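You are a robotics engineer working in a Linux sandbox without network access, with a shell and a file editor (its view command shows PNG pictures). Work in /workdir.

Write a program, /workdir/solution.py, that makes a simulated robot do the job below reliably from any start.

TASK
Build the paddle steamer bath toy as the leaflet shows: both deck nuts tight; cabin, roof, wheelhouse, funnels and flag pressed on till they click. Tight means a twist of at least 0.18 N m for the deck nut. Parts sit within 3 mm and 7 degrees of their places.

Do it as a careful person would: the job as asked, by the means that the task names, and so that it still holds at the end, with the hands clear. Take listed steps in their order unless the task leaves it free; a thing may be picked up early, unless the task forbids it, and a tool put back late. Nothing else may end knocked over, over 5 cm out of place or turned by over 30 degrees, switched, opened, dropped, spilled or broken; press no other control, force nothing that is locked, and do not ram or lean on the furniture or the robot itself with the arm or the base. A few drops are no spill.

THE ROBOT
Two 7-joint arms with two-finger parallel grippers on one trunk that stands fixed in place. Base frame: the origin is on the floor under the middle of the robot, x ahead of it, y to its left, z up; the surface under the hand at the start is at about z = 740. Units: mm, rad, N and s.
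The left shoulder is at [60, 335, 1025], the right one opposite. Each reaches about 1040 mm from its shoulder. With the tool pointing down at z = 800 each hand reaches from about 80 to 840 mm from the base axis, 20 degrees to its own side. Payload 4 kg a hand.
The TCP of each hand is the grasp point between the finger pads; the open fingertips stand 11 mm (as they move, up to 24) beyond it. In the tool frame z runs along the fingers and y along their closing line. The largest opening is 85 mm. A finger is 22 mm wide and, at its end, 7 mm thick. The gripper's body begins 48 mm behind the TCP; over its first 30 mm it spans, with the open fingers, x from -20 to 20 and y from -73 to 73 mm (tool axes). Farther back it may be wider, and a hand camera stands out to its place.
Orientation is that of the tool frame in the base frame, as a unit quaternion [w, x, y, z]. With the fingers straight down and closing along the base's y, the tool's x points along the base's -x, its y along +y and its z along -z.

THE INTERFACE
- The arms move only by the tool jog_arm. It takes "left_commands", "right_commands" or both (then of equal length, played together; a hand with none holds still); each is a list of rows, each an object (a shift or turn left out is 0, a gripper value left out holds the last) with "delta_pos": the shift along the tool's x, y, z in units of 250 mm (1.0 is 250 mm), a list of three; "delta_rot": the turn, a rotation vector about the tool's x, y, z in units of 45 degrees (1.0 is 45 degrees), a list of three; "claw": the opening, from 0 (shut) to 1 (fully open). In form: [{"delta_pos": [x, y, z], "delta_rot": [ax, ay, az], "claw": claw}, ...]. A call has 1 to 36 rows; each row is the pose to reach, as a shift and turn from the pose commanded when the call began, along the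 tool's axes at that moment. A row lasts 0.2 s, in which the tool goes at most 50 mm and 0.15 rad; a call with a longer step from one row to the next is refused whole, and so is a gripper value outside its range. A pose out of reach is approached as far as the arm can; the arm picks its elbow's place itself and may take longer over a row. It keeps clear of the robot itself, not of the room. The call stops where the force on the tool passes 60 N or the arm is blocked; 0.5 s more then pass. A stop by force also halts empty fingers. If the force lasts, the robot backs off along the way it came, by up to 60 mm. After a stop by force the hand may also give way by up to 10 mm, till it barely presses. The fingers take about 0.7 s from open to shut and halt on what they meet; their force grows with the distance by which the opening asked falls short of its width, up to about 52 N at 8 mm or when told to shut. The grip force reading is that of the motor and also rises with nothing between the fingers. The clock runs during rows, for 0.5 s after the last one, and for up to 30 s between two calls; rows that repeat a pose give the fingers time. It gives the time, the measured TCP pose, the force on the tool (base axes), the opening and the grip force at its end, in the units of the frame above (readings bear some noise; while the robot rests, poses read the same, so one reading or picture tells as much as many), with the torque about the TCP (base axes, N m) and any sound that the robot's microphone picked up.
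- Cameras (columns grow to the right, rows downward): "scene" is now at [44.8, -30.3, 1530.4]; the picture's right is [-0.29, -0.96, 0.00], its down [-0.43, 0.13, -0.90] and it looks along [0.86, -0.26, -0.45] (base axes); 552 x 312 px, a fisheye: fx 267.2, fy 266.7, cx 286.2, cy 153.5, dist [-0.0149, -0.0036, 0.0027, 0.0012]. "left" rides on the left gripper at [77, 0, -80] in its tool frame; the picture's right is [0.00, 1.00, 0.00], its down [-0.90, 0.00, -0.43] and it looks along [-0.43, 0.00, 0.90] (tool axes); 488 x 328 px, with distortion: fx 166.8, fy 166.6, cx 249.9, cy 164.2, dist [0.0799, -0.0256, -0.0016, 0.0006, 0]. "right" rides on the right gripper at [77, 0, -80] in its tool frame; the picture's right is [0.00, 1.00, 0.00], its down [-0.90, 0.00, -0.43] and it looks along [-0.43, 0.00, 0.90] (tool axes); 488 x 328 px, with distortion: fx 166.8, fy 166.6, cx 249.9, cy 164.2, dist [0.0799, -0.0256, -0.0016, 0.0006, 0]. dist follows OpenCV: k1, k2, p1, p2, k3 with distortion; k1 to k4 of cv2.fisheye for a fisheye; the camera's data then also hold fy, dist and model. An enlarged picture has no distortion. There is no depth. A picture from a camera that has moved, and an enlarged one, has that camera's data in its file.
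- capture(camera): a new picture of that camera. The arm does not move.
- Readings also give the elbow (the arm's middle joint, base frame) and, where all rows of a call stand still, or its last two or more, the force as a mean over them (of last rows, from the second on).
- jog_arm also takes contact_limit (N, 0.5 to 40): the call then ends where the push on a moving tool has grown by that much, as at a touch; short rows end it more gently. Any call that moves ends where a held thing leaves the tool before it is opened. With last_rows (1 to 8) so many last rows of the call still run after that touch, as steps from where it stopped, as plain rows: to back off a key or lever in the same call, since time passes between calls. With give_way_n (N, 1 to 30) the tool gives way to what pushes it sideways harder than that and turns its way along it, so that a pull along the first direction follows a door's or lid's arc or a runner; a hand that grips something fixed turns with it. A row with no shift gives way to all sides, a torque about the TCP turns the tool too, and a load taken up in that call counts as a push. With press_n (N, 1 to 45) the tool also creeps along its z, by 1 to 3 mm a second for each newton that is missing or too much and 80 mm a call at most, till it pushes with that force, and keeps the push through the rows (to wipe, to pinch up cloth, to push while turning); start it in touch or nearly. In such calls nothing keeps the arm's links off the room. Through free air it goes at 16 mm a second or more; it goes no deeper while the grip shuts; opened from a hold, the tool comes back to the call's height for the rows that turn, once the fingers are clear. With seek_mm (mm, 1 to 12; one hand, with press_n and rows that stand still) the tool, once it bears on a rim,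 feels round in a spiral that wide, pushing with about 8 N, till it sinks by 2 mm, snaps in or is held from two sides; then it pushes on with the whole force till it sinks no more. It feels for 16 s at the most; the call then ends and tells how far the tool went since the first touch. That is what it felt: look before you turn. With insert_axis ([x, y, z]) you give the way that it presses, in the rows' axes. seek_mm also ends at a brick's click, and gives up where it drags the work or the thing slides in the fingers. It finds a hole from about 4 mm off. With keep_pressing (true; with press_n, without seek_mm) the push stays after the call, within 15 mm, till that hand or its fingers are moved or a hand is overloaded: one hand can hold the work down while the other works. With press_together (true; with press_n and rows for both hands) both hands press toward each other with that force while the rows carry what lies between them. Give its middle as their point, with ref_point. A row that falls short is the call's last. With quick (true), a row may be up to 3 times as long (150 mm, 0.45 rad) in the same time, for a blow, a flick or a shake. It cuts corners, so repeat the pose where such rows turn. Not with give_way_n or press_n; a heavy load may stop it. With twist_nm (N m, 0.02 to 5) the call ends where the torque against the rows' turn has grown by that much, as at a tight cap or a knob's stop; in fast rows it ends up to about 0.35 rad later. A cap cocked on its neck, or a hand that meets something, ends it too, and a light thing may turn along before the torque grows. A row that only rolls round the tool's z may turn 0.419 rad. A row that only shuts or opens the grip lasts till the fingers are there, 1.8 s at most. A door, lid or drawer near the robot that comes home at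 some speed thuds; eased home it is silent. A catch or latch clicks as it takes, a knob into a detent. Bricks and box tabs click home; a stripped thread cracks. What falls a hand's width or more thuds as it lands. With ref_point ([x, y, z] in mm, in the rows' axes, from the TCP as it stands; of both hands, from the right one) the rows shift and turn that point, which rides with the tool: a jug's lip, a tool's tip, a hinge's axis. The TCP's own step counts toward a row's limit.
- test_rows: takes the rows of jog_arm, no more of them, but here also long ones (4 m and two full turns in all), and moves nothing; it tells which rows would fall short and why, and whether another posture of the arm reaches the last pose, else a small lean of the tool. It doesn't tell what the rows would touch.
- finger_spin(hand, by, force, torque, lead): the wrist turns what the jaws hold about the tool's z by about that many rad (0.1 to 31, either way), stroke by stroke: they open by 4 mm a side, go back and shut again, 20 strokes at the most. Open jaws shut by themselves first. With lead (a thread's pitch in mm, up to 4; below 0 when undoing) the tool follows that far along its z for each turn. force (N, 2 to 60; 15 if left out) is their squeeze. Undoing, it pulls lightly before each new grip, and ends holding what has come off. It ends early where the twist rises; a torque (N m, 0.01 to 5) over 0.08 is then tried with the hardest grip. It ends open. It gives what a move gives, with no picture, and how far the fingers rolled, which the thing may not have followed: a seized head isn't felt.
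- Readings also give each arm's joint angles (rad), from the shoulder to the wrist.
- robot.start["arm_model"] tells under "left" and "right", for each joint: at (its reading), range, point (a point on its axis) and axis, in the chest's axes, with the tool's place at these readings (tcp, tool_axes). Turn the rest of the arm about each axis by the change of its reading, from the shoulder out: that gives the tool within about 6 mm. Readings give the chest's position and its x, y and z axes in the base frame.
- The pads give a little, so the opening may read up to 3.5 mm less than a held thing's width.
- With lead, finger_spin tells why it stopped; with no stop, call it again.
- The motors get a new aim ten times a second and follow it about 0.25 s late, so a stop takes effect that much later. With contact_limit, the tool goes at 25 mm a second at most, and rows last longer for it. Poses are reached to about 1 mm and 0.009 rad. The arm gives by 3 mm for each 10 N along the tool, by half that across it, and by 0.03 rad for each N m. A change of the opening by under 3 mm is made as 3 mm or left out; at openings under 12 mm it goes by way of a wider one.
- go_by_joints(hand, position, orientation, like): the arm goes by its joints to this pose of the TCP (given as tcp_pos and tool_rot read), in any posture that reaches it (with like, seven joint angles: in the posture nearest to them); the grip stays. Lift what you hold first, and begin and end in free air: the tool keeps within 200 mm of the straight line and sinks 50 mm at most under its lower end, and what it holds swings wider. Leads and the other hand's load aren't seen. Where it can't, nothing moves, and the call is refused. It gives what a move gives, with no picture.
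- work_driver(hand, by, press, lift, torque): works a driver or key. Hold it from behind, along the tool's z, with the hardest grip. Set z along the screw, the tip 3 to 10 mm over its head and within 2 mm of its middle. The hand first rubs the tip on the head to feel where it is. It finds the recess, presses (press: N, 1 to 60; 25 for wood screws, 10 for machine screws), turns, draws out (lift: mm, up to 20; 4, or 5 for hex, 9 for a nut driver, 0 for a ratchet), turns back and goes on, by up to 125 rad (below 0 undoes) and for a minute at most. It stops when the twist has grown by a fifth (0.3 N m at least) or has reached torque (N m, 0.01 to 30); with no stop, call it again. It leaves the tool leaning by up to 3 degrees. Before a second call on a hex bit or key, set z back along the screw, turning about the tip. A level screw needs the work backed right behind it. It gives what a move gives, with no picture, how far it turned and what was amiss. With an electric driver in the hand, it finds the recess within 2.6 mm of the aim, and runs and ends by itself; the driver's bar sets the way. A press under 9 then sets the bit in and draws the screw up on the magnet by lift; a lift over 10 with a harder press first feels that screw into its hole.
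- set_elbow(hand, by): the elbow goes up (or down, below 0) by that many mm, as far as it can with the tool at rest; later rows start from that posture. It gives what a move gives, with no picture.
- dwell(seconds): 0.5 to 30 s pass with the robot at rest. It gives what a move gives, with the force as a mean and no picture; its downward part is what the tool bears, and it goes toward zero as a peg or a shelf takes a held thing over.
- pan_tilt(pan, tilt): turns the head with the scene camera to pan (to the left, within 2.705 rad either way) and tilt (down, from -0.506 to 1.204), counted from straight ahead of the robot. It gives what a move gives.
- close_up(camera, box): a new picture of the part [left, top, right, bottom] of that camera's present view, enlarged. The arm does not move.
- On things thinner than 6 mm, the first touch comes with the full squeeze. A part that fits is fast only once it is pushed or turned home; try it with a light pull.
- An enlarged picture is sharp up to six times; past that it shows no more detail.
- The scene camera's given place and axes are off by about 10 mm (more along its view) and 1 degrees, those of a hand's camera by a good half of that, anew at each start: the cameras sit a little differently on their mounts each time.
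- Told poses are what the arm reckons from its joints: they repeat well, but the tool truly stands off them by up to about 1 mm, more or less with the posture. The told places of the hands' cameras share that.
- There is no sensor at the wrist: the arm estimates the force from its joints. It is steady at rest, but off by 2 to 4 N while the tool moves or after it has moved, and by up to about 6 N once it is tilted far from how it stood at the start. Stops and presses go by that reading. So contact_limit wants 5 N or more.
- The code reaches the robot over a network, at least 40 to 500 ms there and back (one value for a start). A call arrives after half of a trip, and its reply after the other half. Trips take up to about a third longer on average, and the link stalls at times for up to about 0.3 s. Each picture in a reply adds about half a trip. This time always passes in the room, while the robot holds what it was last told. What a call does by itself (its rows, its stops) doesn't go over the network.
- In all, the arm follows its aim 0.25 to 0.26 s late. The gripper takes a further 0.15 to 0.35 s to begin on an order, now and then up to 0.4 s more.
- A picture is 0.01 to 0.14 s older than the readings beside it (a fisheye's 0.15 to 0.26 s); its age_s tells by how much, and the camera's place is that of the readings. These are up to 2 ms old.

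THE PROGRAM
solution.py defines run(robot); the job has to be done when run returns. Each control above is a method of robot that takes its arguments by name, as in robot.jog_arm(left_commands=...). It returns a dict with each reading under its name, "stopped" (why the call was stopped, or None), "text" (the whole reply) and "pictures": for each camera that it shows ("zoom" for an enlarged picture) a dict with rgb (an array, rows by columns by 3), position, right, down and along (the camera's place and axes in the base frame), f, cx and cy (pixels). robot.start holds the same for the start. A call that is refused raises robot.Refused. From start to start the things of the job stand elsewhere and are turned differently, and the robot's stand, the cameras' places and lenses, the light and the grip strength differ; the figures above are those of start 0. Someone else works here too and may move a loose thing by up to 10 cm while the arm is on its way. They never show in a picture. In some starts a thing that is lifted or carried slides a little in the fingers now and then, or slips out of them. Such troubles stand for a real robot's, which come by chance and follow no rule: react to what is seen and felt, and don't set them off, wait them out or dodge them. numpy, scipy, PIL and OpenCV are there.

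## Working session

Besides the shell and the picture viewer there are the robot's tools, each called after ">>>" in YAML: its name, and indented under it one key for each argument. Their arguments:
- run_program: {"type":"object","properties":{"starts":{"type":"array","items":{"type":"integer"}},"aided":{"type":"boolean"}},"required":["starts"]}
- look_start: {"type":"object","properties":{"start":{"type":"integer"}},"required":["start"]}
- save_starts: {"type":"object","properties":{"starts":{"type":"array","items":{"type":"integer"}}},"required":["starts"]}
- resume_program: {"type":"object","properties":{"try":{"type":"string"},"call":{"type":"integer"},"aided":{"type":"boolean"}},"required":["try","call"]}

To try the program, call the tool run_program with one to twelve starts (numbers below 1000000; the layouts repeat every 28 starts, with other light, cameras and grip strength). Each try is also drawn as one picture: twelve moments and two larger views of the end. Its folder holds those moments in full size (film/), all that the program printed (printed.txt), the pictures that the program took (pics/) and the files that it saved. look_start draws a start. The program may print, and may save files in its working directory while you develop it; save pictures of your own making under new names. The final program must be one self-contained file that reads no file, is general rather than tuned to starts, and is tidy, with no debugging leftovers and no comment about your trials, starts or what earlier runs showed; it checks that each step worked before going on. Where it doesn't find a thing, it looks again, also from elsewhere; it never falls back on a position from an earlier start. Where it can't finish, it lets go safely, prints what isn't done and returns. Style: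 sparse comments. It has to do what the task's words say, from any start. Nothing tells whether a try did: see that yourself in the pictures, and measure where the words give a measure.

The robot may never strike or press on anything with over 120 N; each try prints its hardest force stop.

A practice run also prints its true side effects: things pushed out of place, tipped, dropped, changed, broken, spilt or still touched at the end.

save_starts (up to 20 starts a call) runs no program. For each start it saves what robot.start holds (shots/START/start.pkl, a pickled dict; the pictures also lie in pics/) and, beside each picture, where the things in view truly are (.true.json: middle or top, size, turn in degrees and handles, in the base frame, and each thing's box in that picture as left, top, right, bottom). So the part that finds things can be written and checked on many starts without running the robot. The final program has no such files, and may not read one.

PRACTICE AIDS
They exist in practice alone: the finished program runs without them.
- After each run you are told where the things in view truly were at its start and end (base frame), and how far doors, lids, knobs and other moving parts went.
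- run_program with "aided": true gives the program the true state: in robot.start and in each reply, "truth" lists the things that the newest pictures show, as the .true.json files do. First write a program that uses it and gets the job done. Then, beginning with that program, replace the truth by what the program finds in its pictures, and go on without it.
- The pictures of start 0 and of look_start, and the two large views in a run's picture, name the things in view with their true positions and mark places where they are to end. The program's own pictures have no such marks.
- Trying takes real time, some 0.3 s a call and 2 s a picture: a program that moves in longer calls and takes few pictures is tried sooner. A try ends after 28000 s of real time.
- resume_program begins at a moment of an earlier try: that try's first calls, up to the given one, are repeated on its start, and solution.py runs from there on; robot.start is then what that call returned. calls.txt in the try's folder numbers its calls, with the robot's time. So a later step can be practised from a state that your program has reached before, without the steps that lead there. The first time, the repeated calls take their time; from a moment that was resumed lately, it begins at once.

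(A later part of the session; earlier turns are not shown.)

View /workdir/pics/m.png

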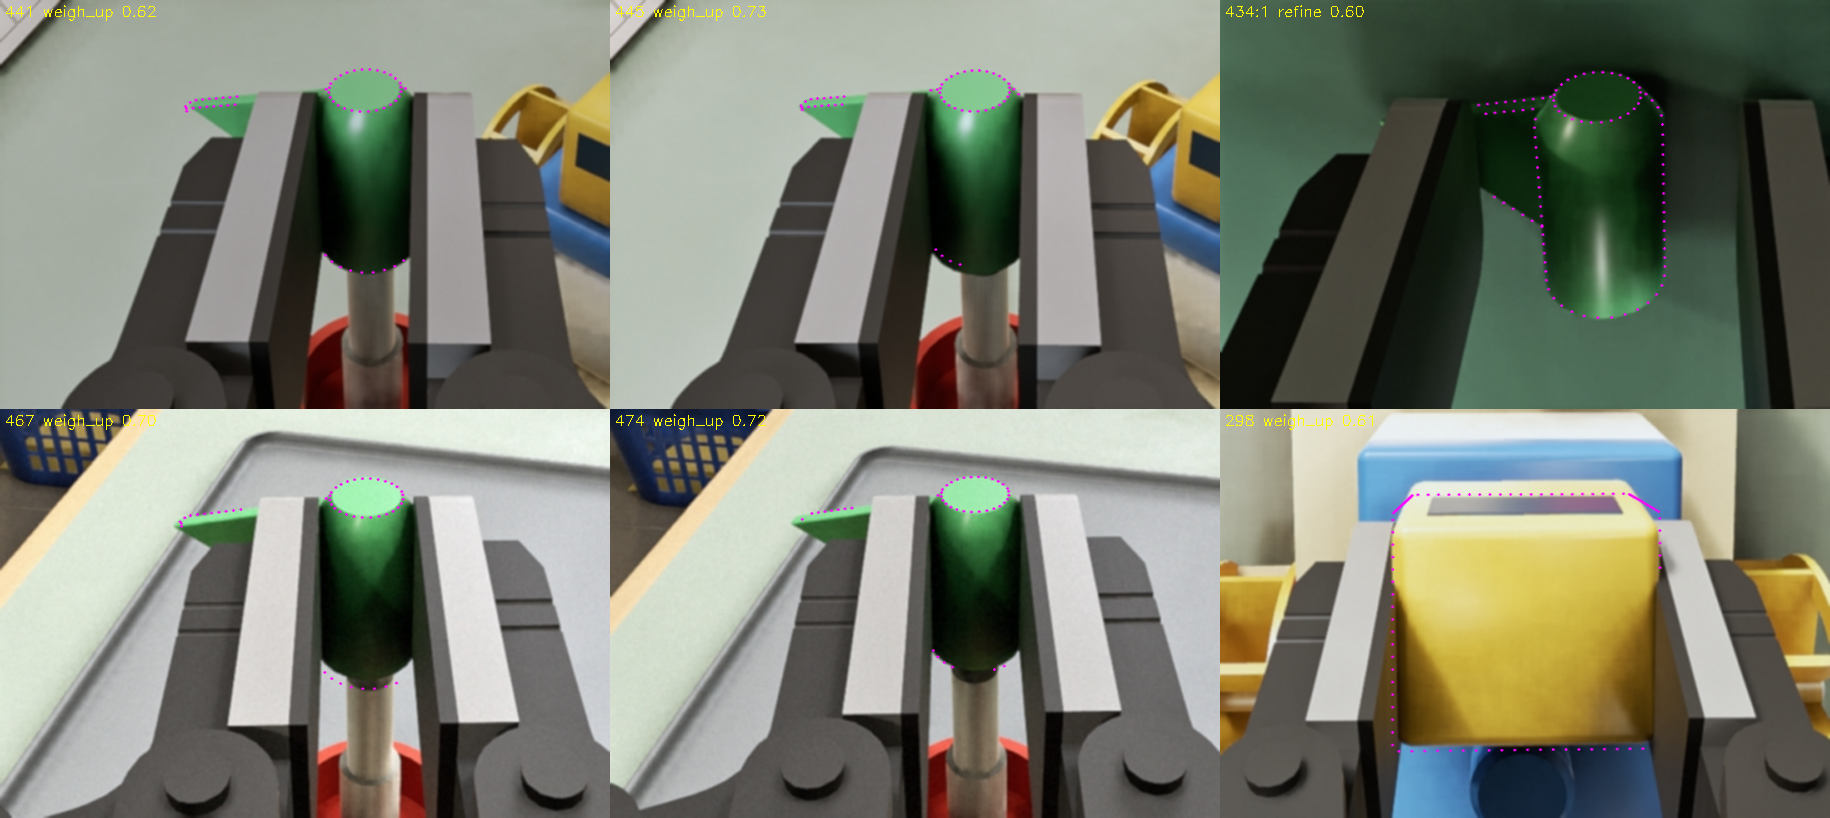

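```bash
cd /workdir && wc -l src/*.py && cat src/a_geom.py src/b_parts.py
```

```text
  226 src/a_geom.py
  232 src/b_parts.py
  331 src/c_vision.py
  218 src/d_robot.py
  209 src/e_plan.py
  353 src/f_work.py
  234 src/g_build.py
   79 src/z_dev.py
 1882 total
"""Builds the paddle steamer bath toy with two arms.

Every part has a model made of convex solids. The models serve to find the parts in the
pictures, to measure them on the table and in the fingers, and to plan clear grasps.
"""
import collections
import functools
import itertools
import re

import cv2
import numpy as np
from scipy.optimize import least_squares
from scipy.spatial import ConvexHull, KDTree
from scipy.spatial.transform import Rotation

inv = np.linalg.inv
norm = np.linalg.norm


# ---------------------------------------------------------------- poses

def shift(x=0.0, y=0.0, z=0.0):
    pose = np.eye(4)
    pose[:3, 3] = x, y, z
    return pose


def twist(vector):
    """Pose from three shifts (mm) and a rotation vector (rad)."""
    pose = shift(*vector[:3])
    pose[:3, :3] = cv2.Rodrigues(np.array(vector[3:6], float))[0]
    return pose


def untwist(pose):
    return np.r_[pose[:3, 3], Rotation.from_matrix(pose[:3, :3]).as_rotvec()]


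def rx(degrees):
    return twist([0, 0, 0, np.radians(degrees), 0, 0])


def ry(degrees):
    return twist([0, 0, 0, 0, np.radians(degrees), 0])


def rz(degrees):
    return twist([0, 0, 0, 0, 0, np.radians(degrees)])


def apply(pose, points):
    return np.asarray(points, float) @ pose[:3, :3].T + pose[:3, 3]


def unit(v):
    return v / np.maximum(norm(v, axis=-1, keepdims=True), 1e-12)


def wrap(degrees):
    return (degrees + 180) % 360 - 180


def heading(v):
    return np.degrees(np.arctan2(v[1], v[0]))


def angle(a, b):
    return np.degrees(np.arccos(np.clip(np.dot(a, b), -1, 1)))


def lean(pose):
    return angle(pose[:3, 2], [0, 0, 1])


def turn_between(a, b):
    return np.degrees(np.arccos(np.clip((np.sum(a[:3, :3] * b[:3, :3]) - 1) / 2, -1, 1)))


def about(point, pose):
    return shift(*point) @ pose @ inv(shift(*point))


def alike(a, b, mm, degrees):
    return norm((a - b)[:3, 3]) < mm and turn_between(a, b) < degrees


def ramp(x, low, high):
    return np.clip((x - low) / (high - low), 0, 1)


# ---------------------------------------------------------------- models

def grid(*axes):
    return np.array(list(itertools.product(*axes)), float)


def box(x0, x1, y0, y1, z0, z1):
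    return grid((x0, x1), (y0, y1), (z0, z1))


def ring(radius, z, x=0.0, y=0.0, sides=28):
    a = np.arange(sides) * 2 * np.pi / sides
    return np.c_[x + radius * np.cos(a), y + radius * np.sin(a), np.full(sides, float(z))]


def lathe(profile, x=0.0, y=0.0):
    return np.vstack([ring(radius, z, x, y) for radius, z in profile])


def rod(radius, z0, z1, x=0.0, y=0.0):
    return lathe([(radius, z0), (radius, z1)], x, y)


def level(outline, z):
    return np.c_[outline, np.full(len(outline), float(z))]


class Model:
    """Convex solids, each (colour, corners), and marks, each (colour, loop).

    A mark is the rim of a hole or a patch. It runs anticlockwise as seen from outside,
    and its colour is the one around it. A solid without a colour is not looked for in pictures.
    """

    def __init__(self, solids, marks=(), spacing=2.0, rounding=0.0):
        self.solids, self.marks = solids, marks
        self.rounding = np.broadcast_to(rounding, len(solids))
        self.corners = np.vstack([points for _, points in solids])
        hulls = [ConvexHull(points) for _, points in solids]
        planes = [h.equations[np.unique(h.equations.round(4) + 0.0, axis=0, return_index=True)[1]] for h in hulls]
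        self.planes = np.vstack(planes)
        self.first = np.cumsum([0] + [len(p) for p in planes[:-1]])
        self.centre, self.half = (self.corners.min(0) + self.corners.max(0)) / 2, np.ptp(self.corners, axis=0) / 2
        self.radius = norm(self.corners - self.centre, axis=1).max()
        self._sample_edges(hulls, spacing)
        self.cloud = self._sample_faces(hulls, max(3.0, spacing))

    def _sample_edges(self, hulls, spacing):
        edges = []
        for (colour, points), hull, rounding in zip(self.solids, hulls, self.rounding):
            normals = hull.equations[:, :3]
            for i, k in zip(*np.nonzero(hull.neighbors > np.arange(len(normals))[:, None])):
                j = hull.neighbors[i, k]
                if normals[i] @ normals[j] < 0.9995:
                    edges.append((*points[np.delete(hull.simplices[i], k)], normals[i], normals[j], colour, False, rounding))
        for colour, loop in self.marks:
            normal = unit(np.cross(loop[1] - loop[0], loop[2] - loop[1]))
            for a, b in zip(loop, np.roll(loop, -1, 0)):
                edges.append((a, b, normal, unit(np.cross(normal, b - a)), colour, True, 0))
        a, b, n1, n2, colour, mark, rounding = map(np.array, zip(*edges))
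        count = np.maximum(1, np.round(norm(b - a, axis=1) / spacing)).astype(int)
        i = np.repeat(np.arange(len(a)), count)
        points = a[i] + (b - a)[i] * np.concatenate([(np.arange(n) + 0.5) / n for n in count])[:, None]
        exposed = np.ones(len(i), bool)
        for n, other in ((n1[i], n2[i]), (n2[i], n1[i])):
            inward = unit(n * np.sum(n * other, 1, keepdims=True) - other)
            exposed &= self.distance(points + 0.3 * inward + 0.05 * n) > 0.01
        keep = (exposed | mark[i]) & np.array([c is not None for c in colour])[i]
        i = i[keep]
        self.points, self.tangents, self.lengths = points[keep], unit(b - a)[i], (norm(b - a, axis=1) / count)[i]
        self.n1, self.n2, self.colours, self.is_mark = n1[i], n2[i], colour[i], mark[i]
        cosines = np.sum(self.n1 * self.n2, 1, keepdims=True)
        self.sharp, self.fillets = cosines[:, 0] < 0.6, rounding[i, None]
        self.cores = self.points - self.fillets * (self.n1 + self.n2) / np.maximum(1 + cosines, 0.5)

    def _sample_faces(self, hulls, spacing):
        cloud = [self.corners]
        for hull in hulls:
            for a, b, c in hull.points[hull.simplices]:
                u, v = np.meshgrid(np.linspace(0, 1, 2 + int(norm(b - a) / spacing)),
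                                   np.linspace(0, 1, 2 + int(norm(c - a) / spacing)))
                inside = u + v <= 1.001
                cloud.append(a + np.outer(u[inside], b - a) + np.outer(v[inside], c - a))
        cloud = np.vstack(cloud)
        return cloud[np.unique(np.round(cloud / spacing), axis=0, return_index=True)[1]]

    def distance(self, points):
        """Lower bound of each point's distance from the model, below zero inside it."""
        heights = (batch @ self.planes[:, :3].T + self.planes[:, 3] for batch in np.array_split(points, 1 + len(points) // 500))
        return np.concatenate([np.maximum.reduceat(h, self.first, axis=1).min(1) for h in heights])

    def clearance(self, pose, cloud, enough):
        local = (cloud - pose[:3, 3]) @ pose[:3, :3]
        near = local[(np.abs(local - self.centre) < self.half + enough).all(1)]
        return min(enough, self.distance(near).min()) if len(near) else enough

    def hides(self, points, eye, grow=-0.03):
        if len(points) > 500:
            eye = np.broadcast_to(eye, points.shape)
            return np.concatenate([self.hides(points[i:i + 500], eye[i:i + 500], grow) for i in range(0, len(points), 500)])
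        heights = points @ self.planes[:, :3].T + self.planes[:, 3] - grow
        rates = (eye - points) @ self.planes[:, :3].T + 1e-9
        t = -heights / rates
        enter = np.maximum.reduceat(np.where(rates < 0, t, 0), self.first, axis=1)
        leave = np.minimum.reduceat(np.where(rates > 0, t, 1), self.first, axis=1)
        return (np.maximum(enter, 0) < np.minimum(leave, 1)).any(1)

    def edges_seen(self, eye, most=1500):
        """Indices of the edge samples seen from eye, and which of them are outlines."""
        sight = unit(eye - self.points)
        d1, d2 = np.sum(sight * self.n1, 1), np.sum(sight * self.n2, 1)
        outline = (d1 * d2 < 0) & ~self.is_mark
        crease = np.where(self.is_mark, d1 > 0.15, self.sharp & (np.minimum(d1, d2) > 0.15))
        i = np.nonzero(outline | crease)[0]
        i = i[::1 + len(i) // most]
        i = i[~self.hides(self.points[i], eye)]
        return i, outline[i] | self.is_mark[i]


def tip(opening):
    """How far the fingertips stand beyond the TCP."""
    return np.sqrt(57 ** 2 - (opening / 2 - 6) ** 2) - 33


@functools.lru_cache(None)
def gripper(opening):
    y, z = opening / 2, tip(opening)
    finger = [box(-11, 11, y, y + 7, z - 37.5, z), box(-9, 9, y + 1, y + 13.5, z - 42, z - 6),
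              box(-14, 14, y + 1, y + 32, z - 62, z - 42),
              np.vstack([box(-14, 14, y + 18, y + 32, z - 55, z - 43), box(-14, 14, 48 + y / 5, 64 + y / 5, -85, -62)]),
              np.vstack([box(-20, 20, y + 1, y + 15, z - 48, z - 36), box(-20, 20, 5, 22, -80, -70)])]
    body = [np.vstack([box(-20, 20, -25, 25, -80, -62), box(-24, 24, -44, 44, -100, -82)]), rod(40, -140, -93),
            rod(47, -350, -138), box(-58, -33, -22, 22, -122, -77), box(35, 102, -17, 17, -120, -82),
            box(35, 88, -48, 48, -168, -133)]
    return Model([(None, p) for p in finger + [p * [1, -1, 1] for p in finger] + body], spacing=12)


# ---------------------------------------------------------------- the kit (x runs from bow to stern)

def inset(outline, by):
    ahead = unit(np.roll(outline, -1, 0) - outline)[:, ::-1] * [-1, 1]
    behind = np.roll(ahead, 1, 0)
    return outline + (ahead + behind) * by / (1 + np.sum(ahead * behind, 1, keepdims=True))


def walls(bottom, top, height, thickness):
    ribs = np.stack([level(bottom, 0), level(inset(bottom, thickness), 0),
                     level(top, height), level(inset(top, thickness), height)], 1)
    return [np.vstack(pair) for pair in zip(ribs, np.roll(ribs, -1, 0))]


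def on_side(azimuth, distance, loop):
    return apply(rz(azimuth) @ shift(0, -distance) @ rx(90), loop)


HALF_PLAN = np.array([(-125, 16), (-100, 32), (-65, 45), (110, 45), (130, 35), (140, 16)], float)
PLAN = np.vstack([[(-140, 0)], HALF_PLAN * [1, -1], HALF_PLAN[::-1]])
STUDS, MAST_X = (-72, 102), -111


def hull_model():
    keel = PLAN * [0.83, 0.86]
    red = [np.vstack([level(keel, 0), level(keel + (PLAN - keel) / 7, 6)]), rod(7.4, 24, 40, 149)]
    for wall in walls(keel, PLAN, 42, 4.1):
        if np.ptp(wall[:, 0]) < 100:
            red.append(wall)
            continue
        fore, aft = wall[wall[:, 0] < 0], wall[wall[:, 0] > 0]
        notch = [fore * [0, 1, 1] + [x, 0, 0] for x in (25.5, 34.5)]
        sill = [np.vstack([rib[:2], rib[:2] + (rib[2:] - rib[:2]) * 29 / 42]) for rib in notch]
        red += [np.vstack([fore, notch[0]]), np.vstack([aft, notch[1]]), np.vstack(sill)]
    for s in (1, -1):
        red += [box(-56.5, 10.5, 18.4 * s, 21.5 * s, 1, 14), box(-23 + 30.4 * s, -23 + 33.5 * s, -21.5, 21.5, 1, 14)]
    red += [rod(6.1, 1, 42, x) for x in STUDS]
    studs = [("white", lathe([(4.1, 42), (4.1, 57.5), (3, 60)], x)) for x in STUDS]
    return Model([("red", p) for p in red] + studs, [("red", ring(4.65, 40, 149))], 3)


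def tray(name, colour, fixtures):
    turns = np.radians([90 * corner + step for corner in range(4) for step in (1, 30, 60, 89)])
    circle = np.c_[np.cos(turns), np.sin(turns)]
    outline = np.sign(circle) * [127, 102] + 18 * circle
    model = Model([(colour, np.vstack([level(inset(outline, 2), 0), level(outline, 11)]))], spacing=5)
    model.sharp[:] = False
    rim = [(colour, p) for p in walls(outline, outline, 11, 4)]
    return Kind(name, model, yaws=30, obstacle=Model(rim + [(None, p) for p in fixtures], spacing=3))


def pinch(centre, width, depth, frames=(np.eye(4),), cost=0.0, final=True, tilts=range(0, 360, 10)):
    """Grasps across the y of each frame, at each tilt, with the fingertips depth beyond centre.

    Only a final grasp may put the part in its place.
    """
    back = shift(0, 0, depth - tip(width))
    return [Grasp(shift(*centre) @ frame @ ry(tilt) @ rx(180) @ rz(flip) @ back, width, cost, final)
            for frame in frames for tilt in tilts for flip in (0, 180)]


def improvised_grasps(model, pose, floor):
    """Grasps from above on any two opposed bulges of a part as it lies."""
    points = apply(pose, np.vstack([model.cloud, model.points]))
    grasps = []
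    for spin, roll in itertools.product(range(0, 180, 10), (0, -8, 8)):
        frame = shift(*apply(pose, model.centre)[:2], floor) @ rz(heading(pose[:3, np.argmin(np.abs(pose[2, :3]))]) + spin) @ rx(roll)
        local = apply(inv(frame), points)
        for aside, height in itertools.product(range(-28, 29, 4), (0.3, 3, 5.5, 8, 12)):
            beyond = np.maximum(np.abs(local[:, 0] - aside) - 10, height + 1 - local[:, 2])
            between, nearby = local[beyond < 0], local[beyond < 2.5, 1]
            if len(between) < 10:
                continue
            low, high = between[:, 1].min(), between[:, 1].max()
            one, other = (between[np.abs(between[:, 1] - side) < 0.5, ::2] for side in (low, high))
            skew = max(norm(one[:, None] - other, axis=2).min() / (high - low + 1), (low - nearby.min()) / 3, (nearby.max() - high) / 3)
            if 7 < high - low < 72 and skew < 0.25:
                width = round(high - low)
                tool = inv(pose) @ frame @ shift(aside, (low + high) / 2, height + tip(width)) @ rx(180)
                cost = 1.5 + 8 * skew + abs(aside) / 20 + 2 * ramp(between[:, 2].max() - height, 8, 2)
                grasps += [Grasp(tool @ flip, width, cost, False) for flip in HALF_TURN]
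    return grasps


class Kind:
    """A sort of thing. turns leave it unchanged; each of downs may point down when it rests."""

    def __init__(self, name, model, turns=(np.eye(4),), downs=((0, 0, -1),), grasps=(), yaws=180, obstacle=None):
        self.name, self.model, self.turns, self.grasps, self.yaws = name, model, np.array(turns), grasps, yaws
        self.obstacle = obstacle or model
        self.paint = model.solids[0][0]
        self.rests = []
        for down in downs:
            rest = twist(np.r_[0, 0, 0, Rotation.align_vectors([[0, 0, -1]], [down])[0].as_rotvec()])
            self.rests.append(shift(*-apply(rest, model.centre)[:2], -apply(rest, model.corners)[:, 2].min()) @ rest)

    def resting_poses(self, step):
        """The different ways to rest at the origin, step degrees apart."""
        poses = []
        for rest in self.rests:
            folds = np.sum((rest @ self.turns @ inv(rest))[:, 2, 2] > 0.999)
            span = 360 / folds if folds < 8 else step
            poses += [rz(yaw) @ rest for yaw in np.arange(0, span - 1e-6, step) if abs(wrap(yaw)) <= self.yaws]
        return poses

    def rests_as_usual(self, pose):
        return np.max((self.rests[0] @ self.turns)[:, 2, :3] @ pose[2, :3]) > 0.9

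    def steady(self, rest):
        corners = apply(rest, self.model.corners)
        return np.ptp(corners[corners[:, 2] < 0.6, :2], axis=0).max() > 0.45 * corners[:, 2].max()

    def settled(self, pose, floor):
        """The resting pose closest to pose."""
        ups = np.vstack([(rest @ self.turns)[:, 2, :3] for rest in self.rests]) @ pose[:3, :3].T
        up, centre = ups[np.argmax(ups[:, 2])], apply(pose, self.model.centre)
        pose = twist(np.r_[centre, unit(np.cross(up, [0, 0, 1])) * np.arccos(min(up[2], 1))]) @ shift(*-centre) @ pose
        return shift(z=floor - apply(pose, self.model.corners)[:, 2].min()) @ pose

    def matched(self, pose, other):
        """Like nearest, but a round part is spun to match exactly."""
        pose = self.nearest(pose, other)
        return pose @ rz(heading((inv(pose) @ other)[:3, 0])) if len(self.turns) >= len(ROUND) else pose

    def nearest(self, pose, other):
        """Of the poses that look like pose, the one turned least from other."""
        poses = pose @ self.turns
        return poses[np.argmax(np.sum(poses[:, :3, :3] * other[:3, :3], (1, 2)))]


Grasp = collections.namedtuple("Grasp", "tool width cost final")
TRAY_FLOOR = 4
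ROUND = [rz(a) for a in range(0, 360, 15)]
ACROSS = ROUND[:12]
HALF_TURN = [rz(0), rz(180)]
END_OR_SIDE = [(0, 0, -1), (1, 0, 0), (0, 0, 1)]
ANY_FACE = [(0, 0, -1), (0, 1, 0), (1, 0, 0), (0, 0, 1)]

MAST_HOLDER = (40, -88)
GREEN_TRAY = tray("green tray", "tray", [
    rod(7, 1, 18, *MAST_HOLDER), rod(7, 1, 40, -98, -86), rod(3, 1, 18, -45, -30), rod(4, 1, 11, -108, -34)])
GREY_TRAY = tray("grey tray", "grey", [box(x - 10, x + 10, y - 2, y + 2, 1, 10) for x in (-12, 102) for y in (-77, -43)])
LEAFLET = Kind("leaflet", Model([("white", apply(ry(30), box(0, 3, -210, 210, 3, 95)))], spacing=6), yaws=30, obstacle=Model(
    [(None, np.vstack([box(2, 195, -217, 217, 0, 1), box(155, 195, -217, 217, 264, 265)]))], spacing=6))

HULL = Kind("hull", hull_model(), grasps=[
    g for s in (1, -1) for g in pinch((6, 41.5 * s, 32), 4, 10, [rx(-8.5 * s)])])
BALLAST = Kind(
    "ballast block", Model([("grey", box(-30, 30, -18, 18, -13, 13))], rounding=0.8),
    HALF_TURN + [rx(180), ry(180)], ANY_FACE[:3],
    pinch((0, 0, 0), 36, 2) + pinch((0, 0, 0), 26, 2, [rx(90)], 1, False))
AXLE = Kind(
    "paddle wheel axle", Model([("yellow", rod(28.7, 46.8, 67)), ("yellow", rod(28.7, -67, -46.8)),
                                ("white", rod(4.1, -69, 69)), ("white", rod(8.1, -24, 24))]),
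    ROUND + [turn @ rx(180) for turn in ROUND], [(1, 0, 0), (0, 0, -1)], pinch((0, 0, 0), 16, 10, ACROSS))
DECK = Kind(
    "deck", Model([("cream", np.vstack([level(inset(PLAN, -0.45), z) for z in (3.5, 4)])), ("cream", box(-31, 61.4, -22.2, 22.2, 3.6, 16)),
                   ("cream", rod(7.6, 3.6, 20, MAST_X)), (None, np.vstack([level(PLAN, z) for z in (0, 3.2)]))],
                  [("cream", ring(4.4, 4, x)) for x in STUDS] + [("cream", ring(4.3, 20, MAST_X))], 3, (0, 0.8, 0, 0)),
    grasps=pinch((15, 0, 10), 44, 4.5) + pinch((-15, 0, 10), 44, 4.5, cost=1))
NUT = Kind(
    "deck nut", Model([("blue", lathe([(13.45, 0), (13.45, 12), (11, 16.4)]))], [("blue", ring(4.5, 0)[::-1])], 1.5),
    ROUND, END_OR_SIDE, pinch((0, 0, 7), 27, 3, ACROSS) + pinch((0, 0, 10), 27, 2.3, ACROSS, 2))
CABIN = Kind(
    "cabin", Model([("white", box(-50, 50, -26, 26, 0, 30)), ("white", box(-46.1, 46.1, -22.2, 22.2, 2, 36))],
                   [("yellow", on_side(a, 26.4, ring(5, 0, x, 18, 16))) for a in (0, 180) for x in (-33, -11, 11, 33)],
                   rounding=(1.8, 0.3)),
    HALF_TURN, ANY_FACE,
    pinch((0, 0, 16), 52, 6) + pinch((30, 0, 16), 52, 6, cost=1) + pinch((-30, 0, 16), 52, 6, cost=1)
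    + pinch((0, 0, 16.3), 57.7, 3.6, [rx(20), rx(-20)], 3, False))
ROOF = Kind(
    "cabin roof", Model([("blue", box(-50, 50, -26, 26, 0, 11)), ("blue", box(-44.1, -22.9, -12.5, 12.5, 2, 19))]
                        + [("blue", lathe([(8, 2), (8, 19.5), (7, 21)], x)) for x in (2, 34)], rounding=(1.5, 1, 0, 0)),
    downs=[(0, 0, -1), (0, 0, 1)],
    grasps=pinch((0, 0, 6), 52, 4.5) + pinch((25, 0, 6), 52, 4.5, cost=1) + pinch((-25, 0, 6), 52, 4.5, cost=1)
    + pinch((2, 0, 16), 16, 3.5, ACROSS[::3], 2))
WHEELHOUSE = Kind(
    "wheelhouse", Model([("yellow", box(-14, 14, -16, 16, 0, 26))],
                        [("yellow", on_side(a + b, d, level([(-w, 13), (w, 13), (w, 22), (-w, 22)], 0.2)))
                         for a, d, w in ((0, 16, 10), (90, 14, 12)) for b in (0, 180)], 1.5, 2),
    HALF_TURN, ANY_FACE,
    pinch((0, 0, 13), 32, 6) + pinch((0, 0, 13), 28, 6, [rz(90)]) + pinch((0, 0, 13), 26, 6, [rx(90)], 1, False)
    + pinch((0, 0, 13), 39, 6, [rz(15), rz(-15)], 3, False) + pinch((0, 0, 13), 36, 6, [rz(75), rz(105)], 3, False))
FUNNEL = Kind(
    "funnel", Model([("red", rod(11.4, 0, 34.8)), ("dark", rod(12.05, 34.8, 44))],
                    [("dark", ring(8.4, 44)), ("red", ring(8.4, 0)[::-1])], 1.5),
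    ROUND, END_OR_SIDE,
    pinch((0, 0, 22), 23, 7, ACROSS) + pinch((0, 0, 33), 24, 7, ACROSS, 0.5) + pinch((0, 0, 22), 23, 3.5, ACROSS, 2))
MAST = Kind(
    "mast", Model([("white", rod(6.2, 15, 60.2)), ("white", lathe([(4.1, 60.2), (4.1, 81.6), (3.4, 82.6)])),
                   ("white", lathe([(3.1, 82.6), (3.1, 97), (2.4, 98)])), ("white", lathe([(3.3, 0), (4.1, 1), (4.1, 15)]))], spacing=1.5),
    ROUND, END_OR_SIDE[:2], pinch((0, 0, 48), 12, 5, ACROSS))
BASKET = Kind(
    "lookout basket", Model([("red", lathe([(10, 0), (12, 2.2), (12.15, 14)]))], [("red", ring(10.1, 14)), ("red", ring(4.5, 0)[::-1])], 1.5),
    ROUND, END_OR_SIDE, pinch((0, 0, 7), 24, 4.5, ACROSS) + pinch((0, 0, 10.5), 24, 3, ACROSS, 0.7))
FLAG = Kind(
    "flag", Model([("green", lathe([(6.15, 0), (6.15, 19.1), (4.15, 22)])),
                   ("green", np.array([(x, y, z) for y in (1, -1) for x, z in ((5, 4), (5, 20), (26, 12))], float))],
                  [("green", ring(3.4, 0)[::-1])], 1.2),
    downs=[(0, 0, -1), (0.2, 0.98, 0), (0.2, -0.98, 0)],
    grasps=pinch((0, 0, 12), 12, 6) + [
        g for s in (1, -1) for g in pinch((0, 0, 12), 12, 1.4, [rz(90 - 23 * s), rz(90 - 27 * s)], 1, tilts=[-90 * s])])
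RUDDER = Kind(
    "rudder", Model([("yellow", lathe([(7.25, 0), (7.25, 14.1), (4.9, 16.1)])), ("yellow", lathe([(2.9, -18), (4.05, -16.7), (4.05, 1)])),
                     ("yellow", box(9.6, 29.9, -1.8, 1.8, -33.8, 2)), ("yellow", box(4, 16, -1.8, 1.8, 0.5, 7))], (), 1.5, (0, 0, 0.9, 0.4)),
    downs=[(0, 0, -1), (0.18, 0.98, 0), (0.18, -0.98, 0)],
    grasps=pinch((1, 0, 12), 14, 2.5) + [
        g for s in (1, -1) for g in pinch((0, 0, 19.3), 14, 5, [rz(90 - 10.2 * s)], 1, tilts=[-90 * s, -80 * s])])
SPOT = Kind("spot to press on", Model([("white", box(-1, 1, -1, 1, -3, -1))]), grasps=[
    Grasp(turn @ ry(tilt) @ shift(-9 * bool(tilt)) @ rx(180) @ flip @ shift(z=-tip(0)), 0, 0, True)
    for turn in ROUND for tilt in range(0, 41, 10) for flip in HALF_TURN])

# entry: how far above its place a part first meets its host. askew: how else it may be set on, to be righted afterwards.
Step = collections.namedtuple("Step", "kind place host entry fastening askew", defaults=(None, ()))
STEPS = [
    Step(BALLAST, shift(-23, 0, 18), HULL, 9),
    Step(AXLE, shift(30, 0, 33) @ rx(90), HULL, 38),
    Step(DECK, shift(0, 0, 42.3), HULL, 18),
    Step(NUT, shift(STUDS[1], 0, 46.4), HULL, 14, "screw"),
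    Step(NUT, shift(STUDS[0], 0, 46.4), HULL, 14, "screw"),
    Step(CABIN, shift(15, 0, 46.7), DECK, 12, "click"),
    Step(ROOF, shift(15, 0, 77.1), CABIN, 6, "click"),
    Step(WHEELHOUSE, shift(-19, 0, 88.2), ROOF, 8, "click"),
    Step(FUNNEL, shift(17, 0, 88.2), ROOF, 10, "click"),
    Step(FUNNEL, shift(49, 0, 88.2), ROOF, 10, "click"),
    Step(MAST, shift(MAST_X, 0, 47.3), DECK, 15),
    Step(BASKET, shift(MAST_X, 0, 107.4), MAST, 38),
    Step(FLAG, shift(MAST_X, 0, 129.3), MAST, 15.4, "click", ROUND[1:]),
    Step(RUDDER, shift(149, 0, 40), HULL, 18, None, [shift(z=8) @ rz(a) for a in range(-105, 106, 15)]),
]
```

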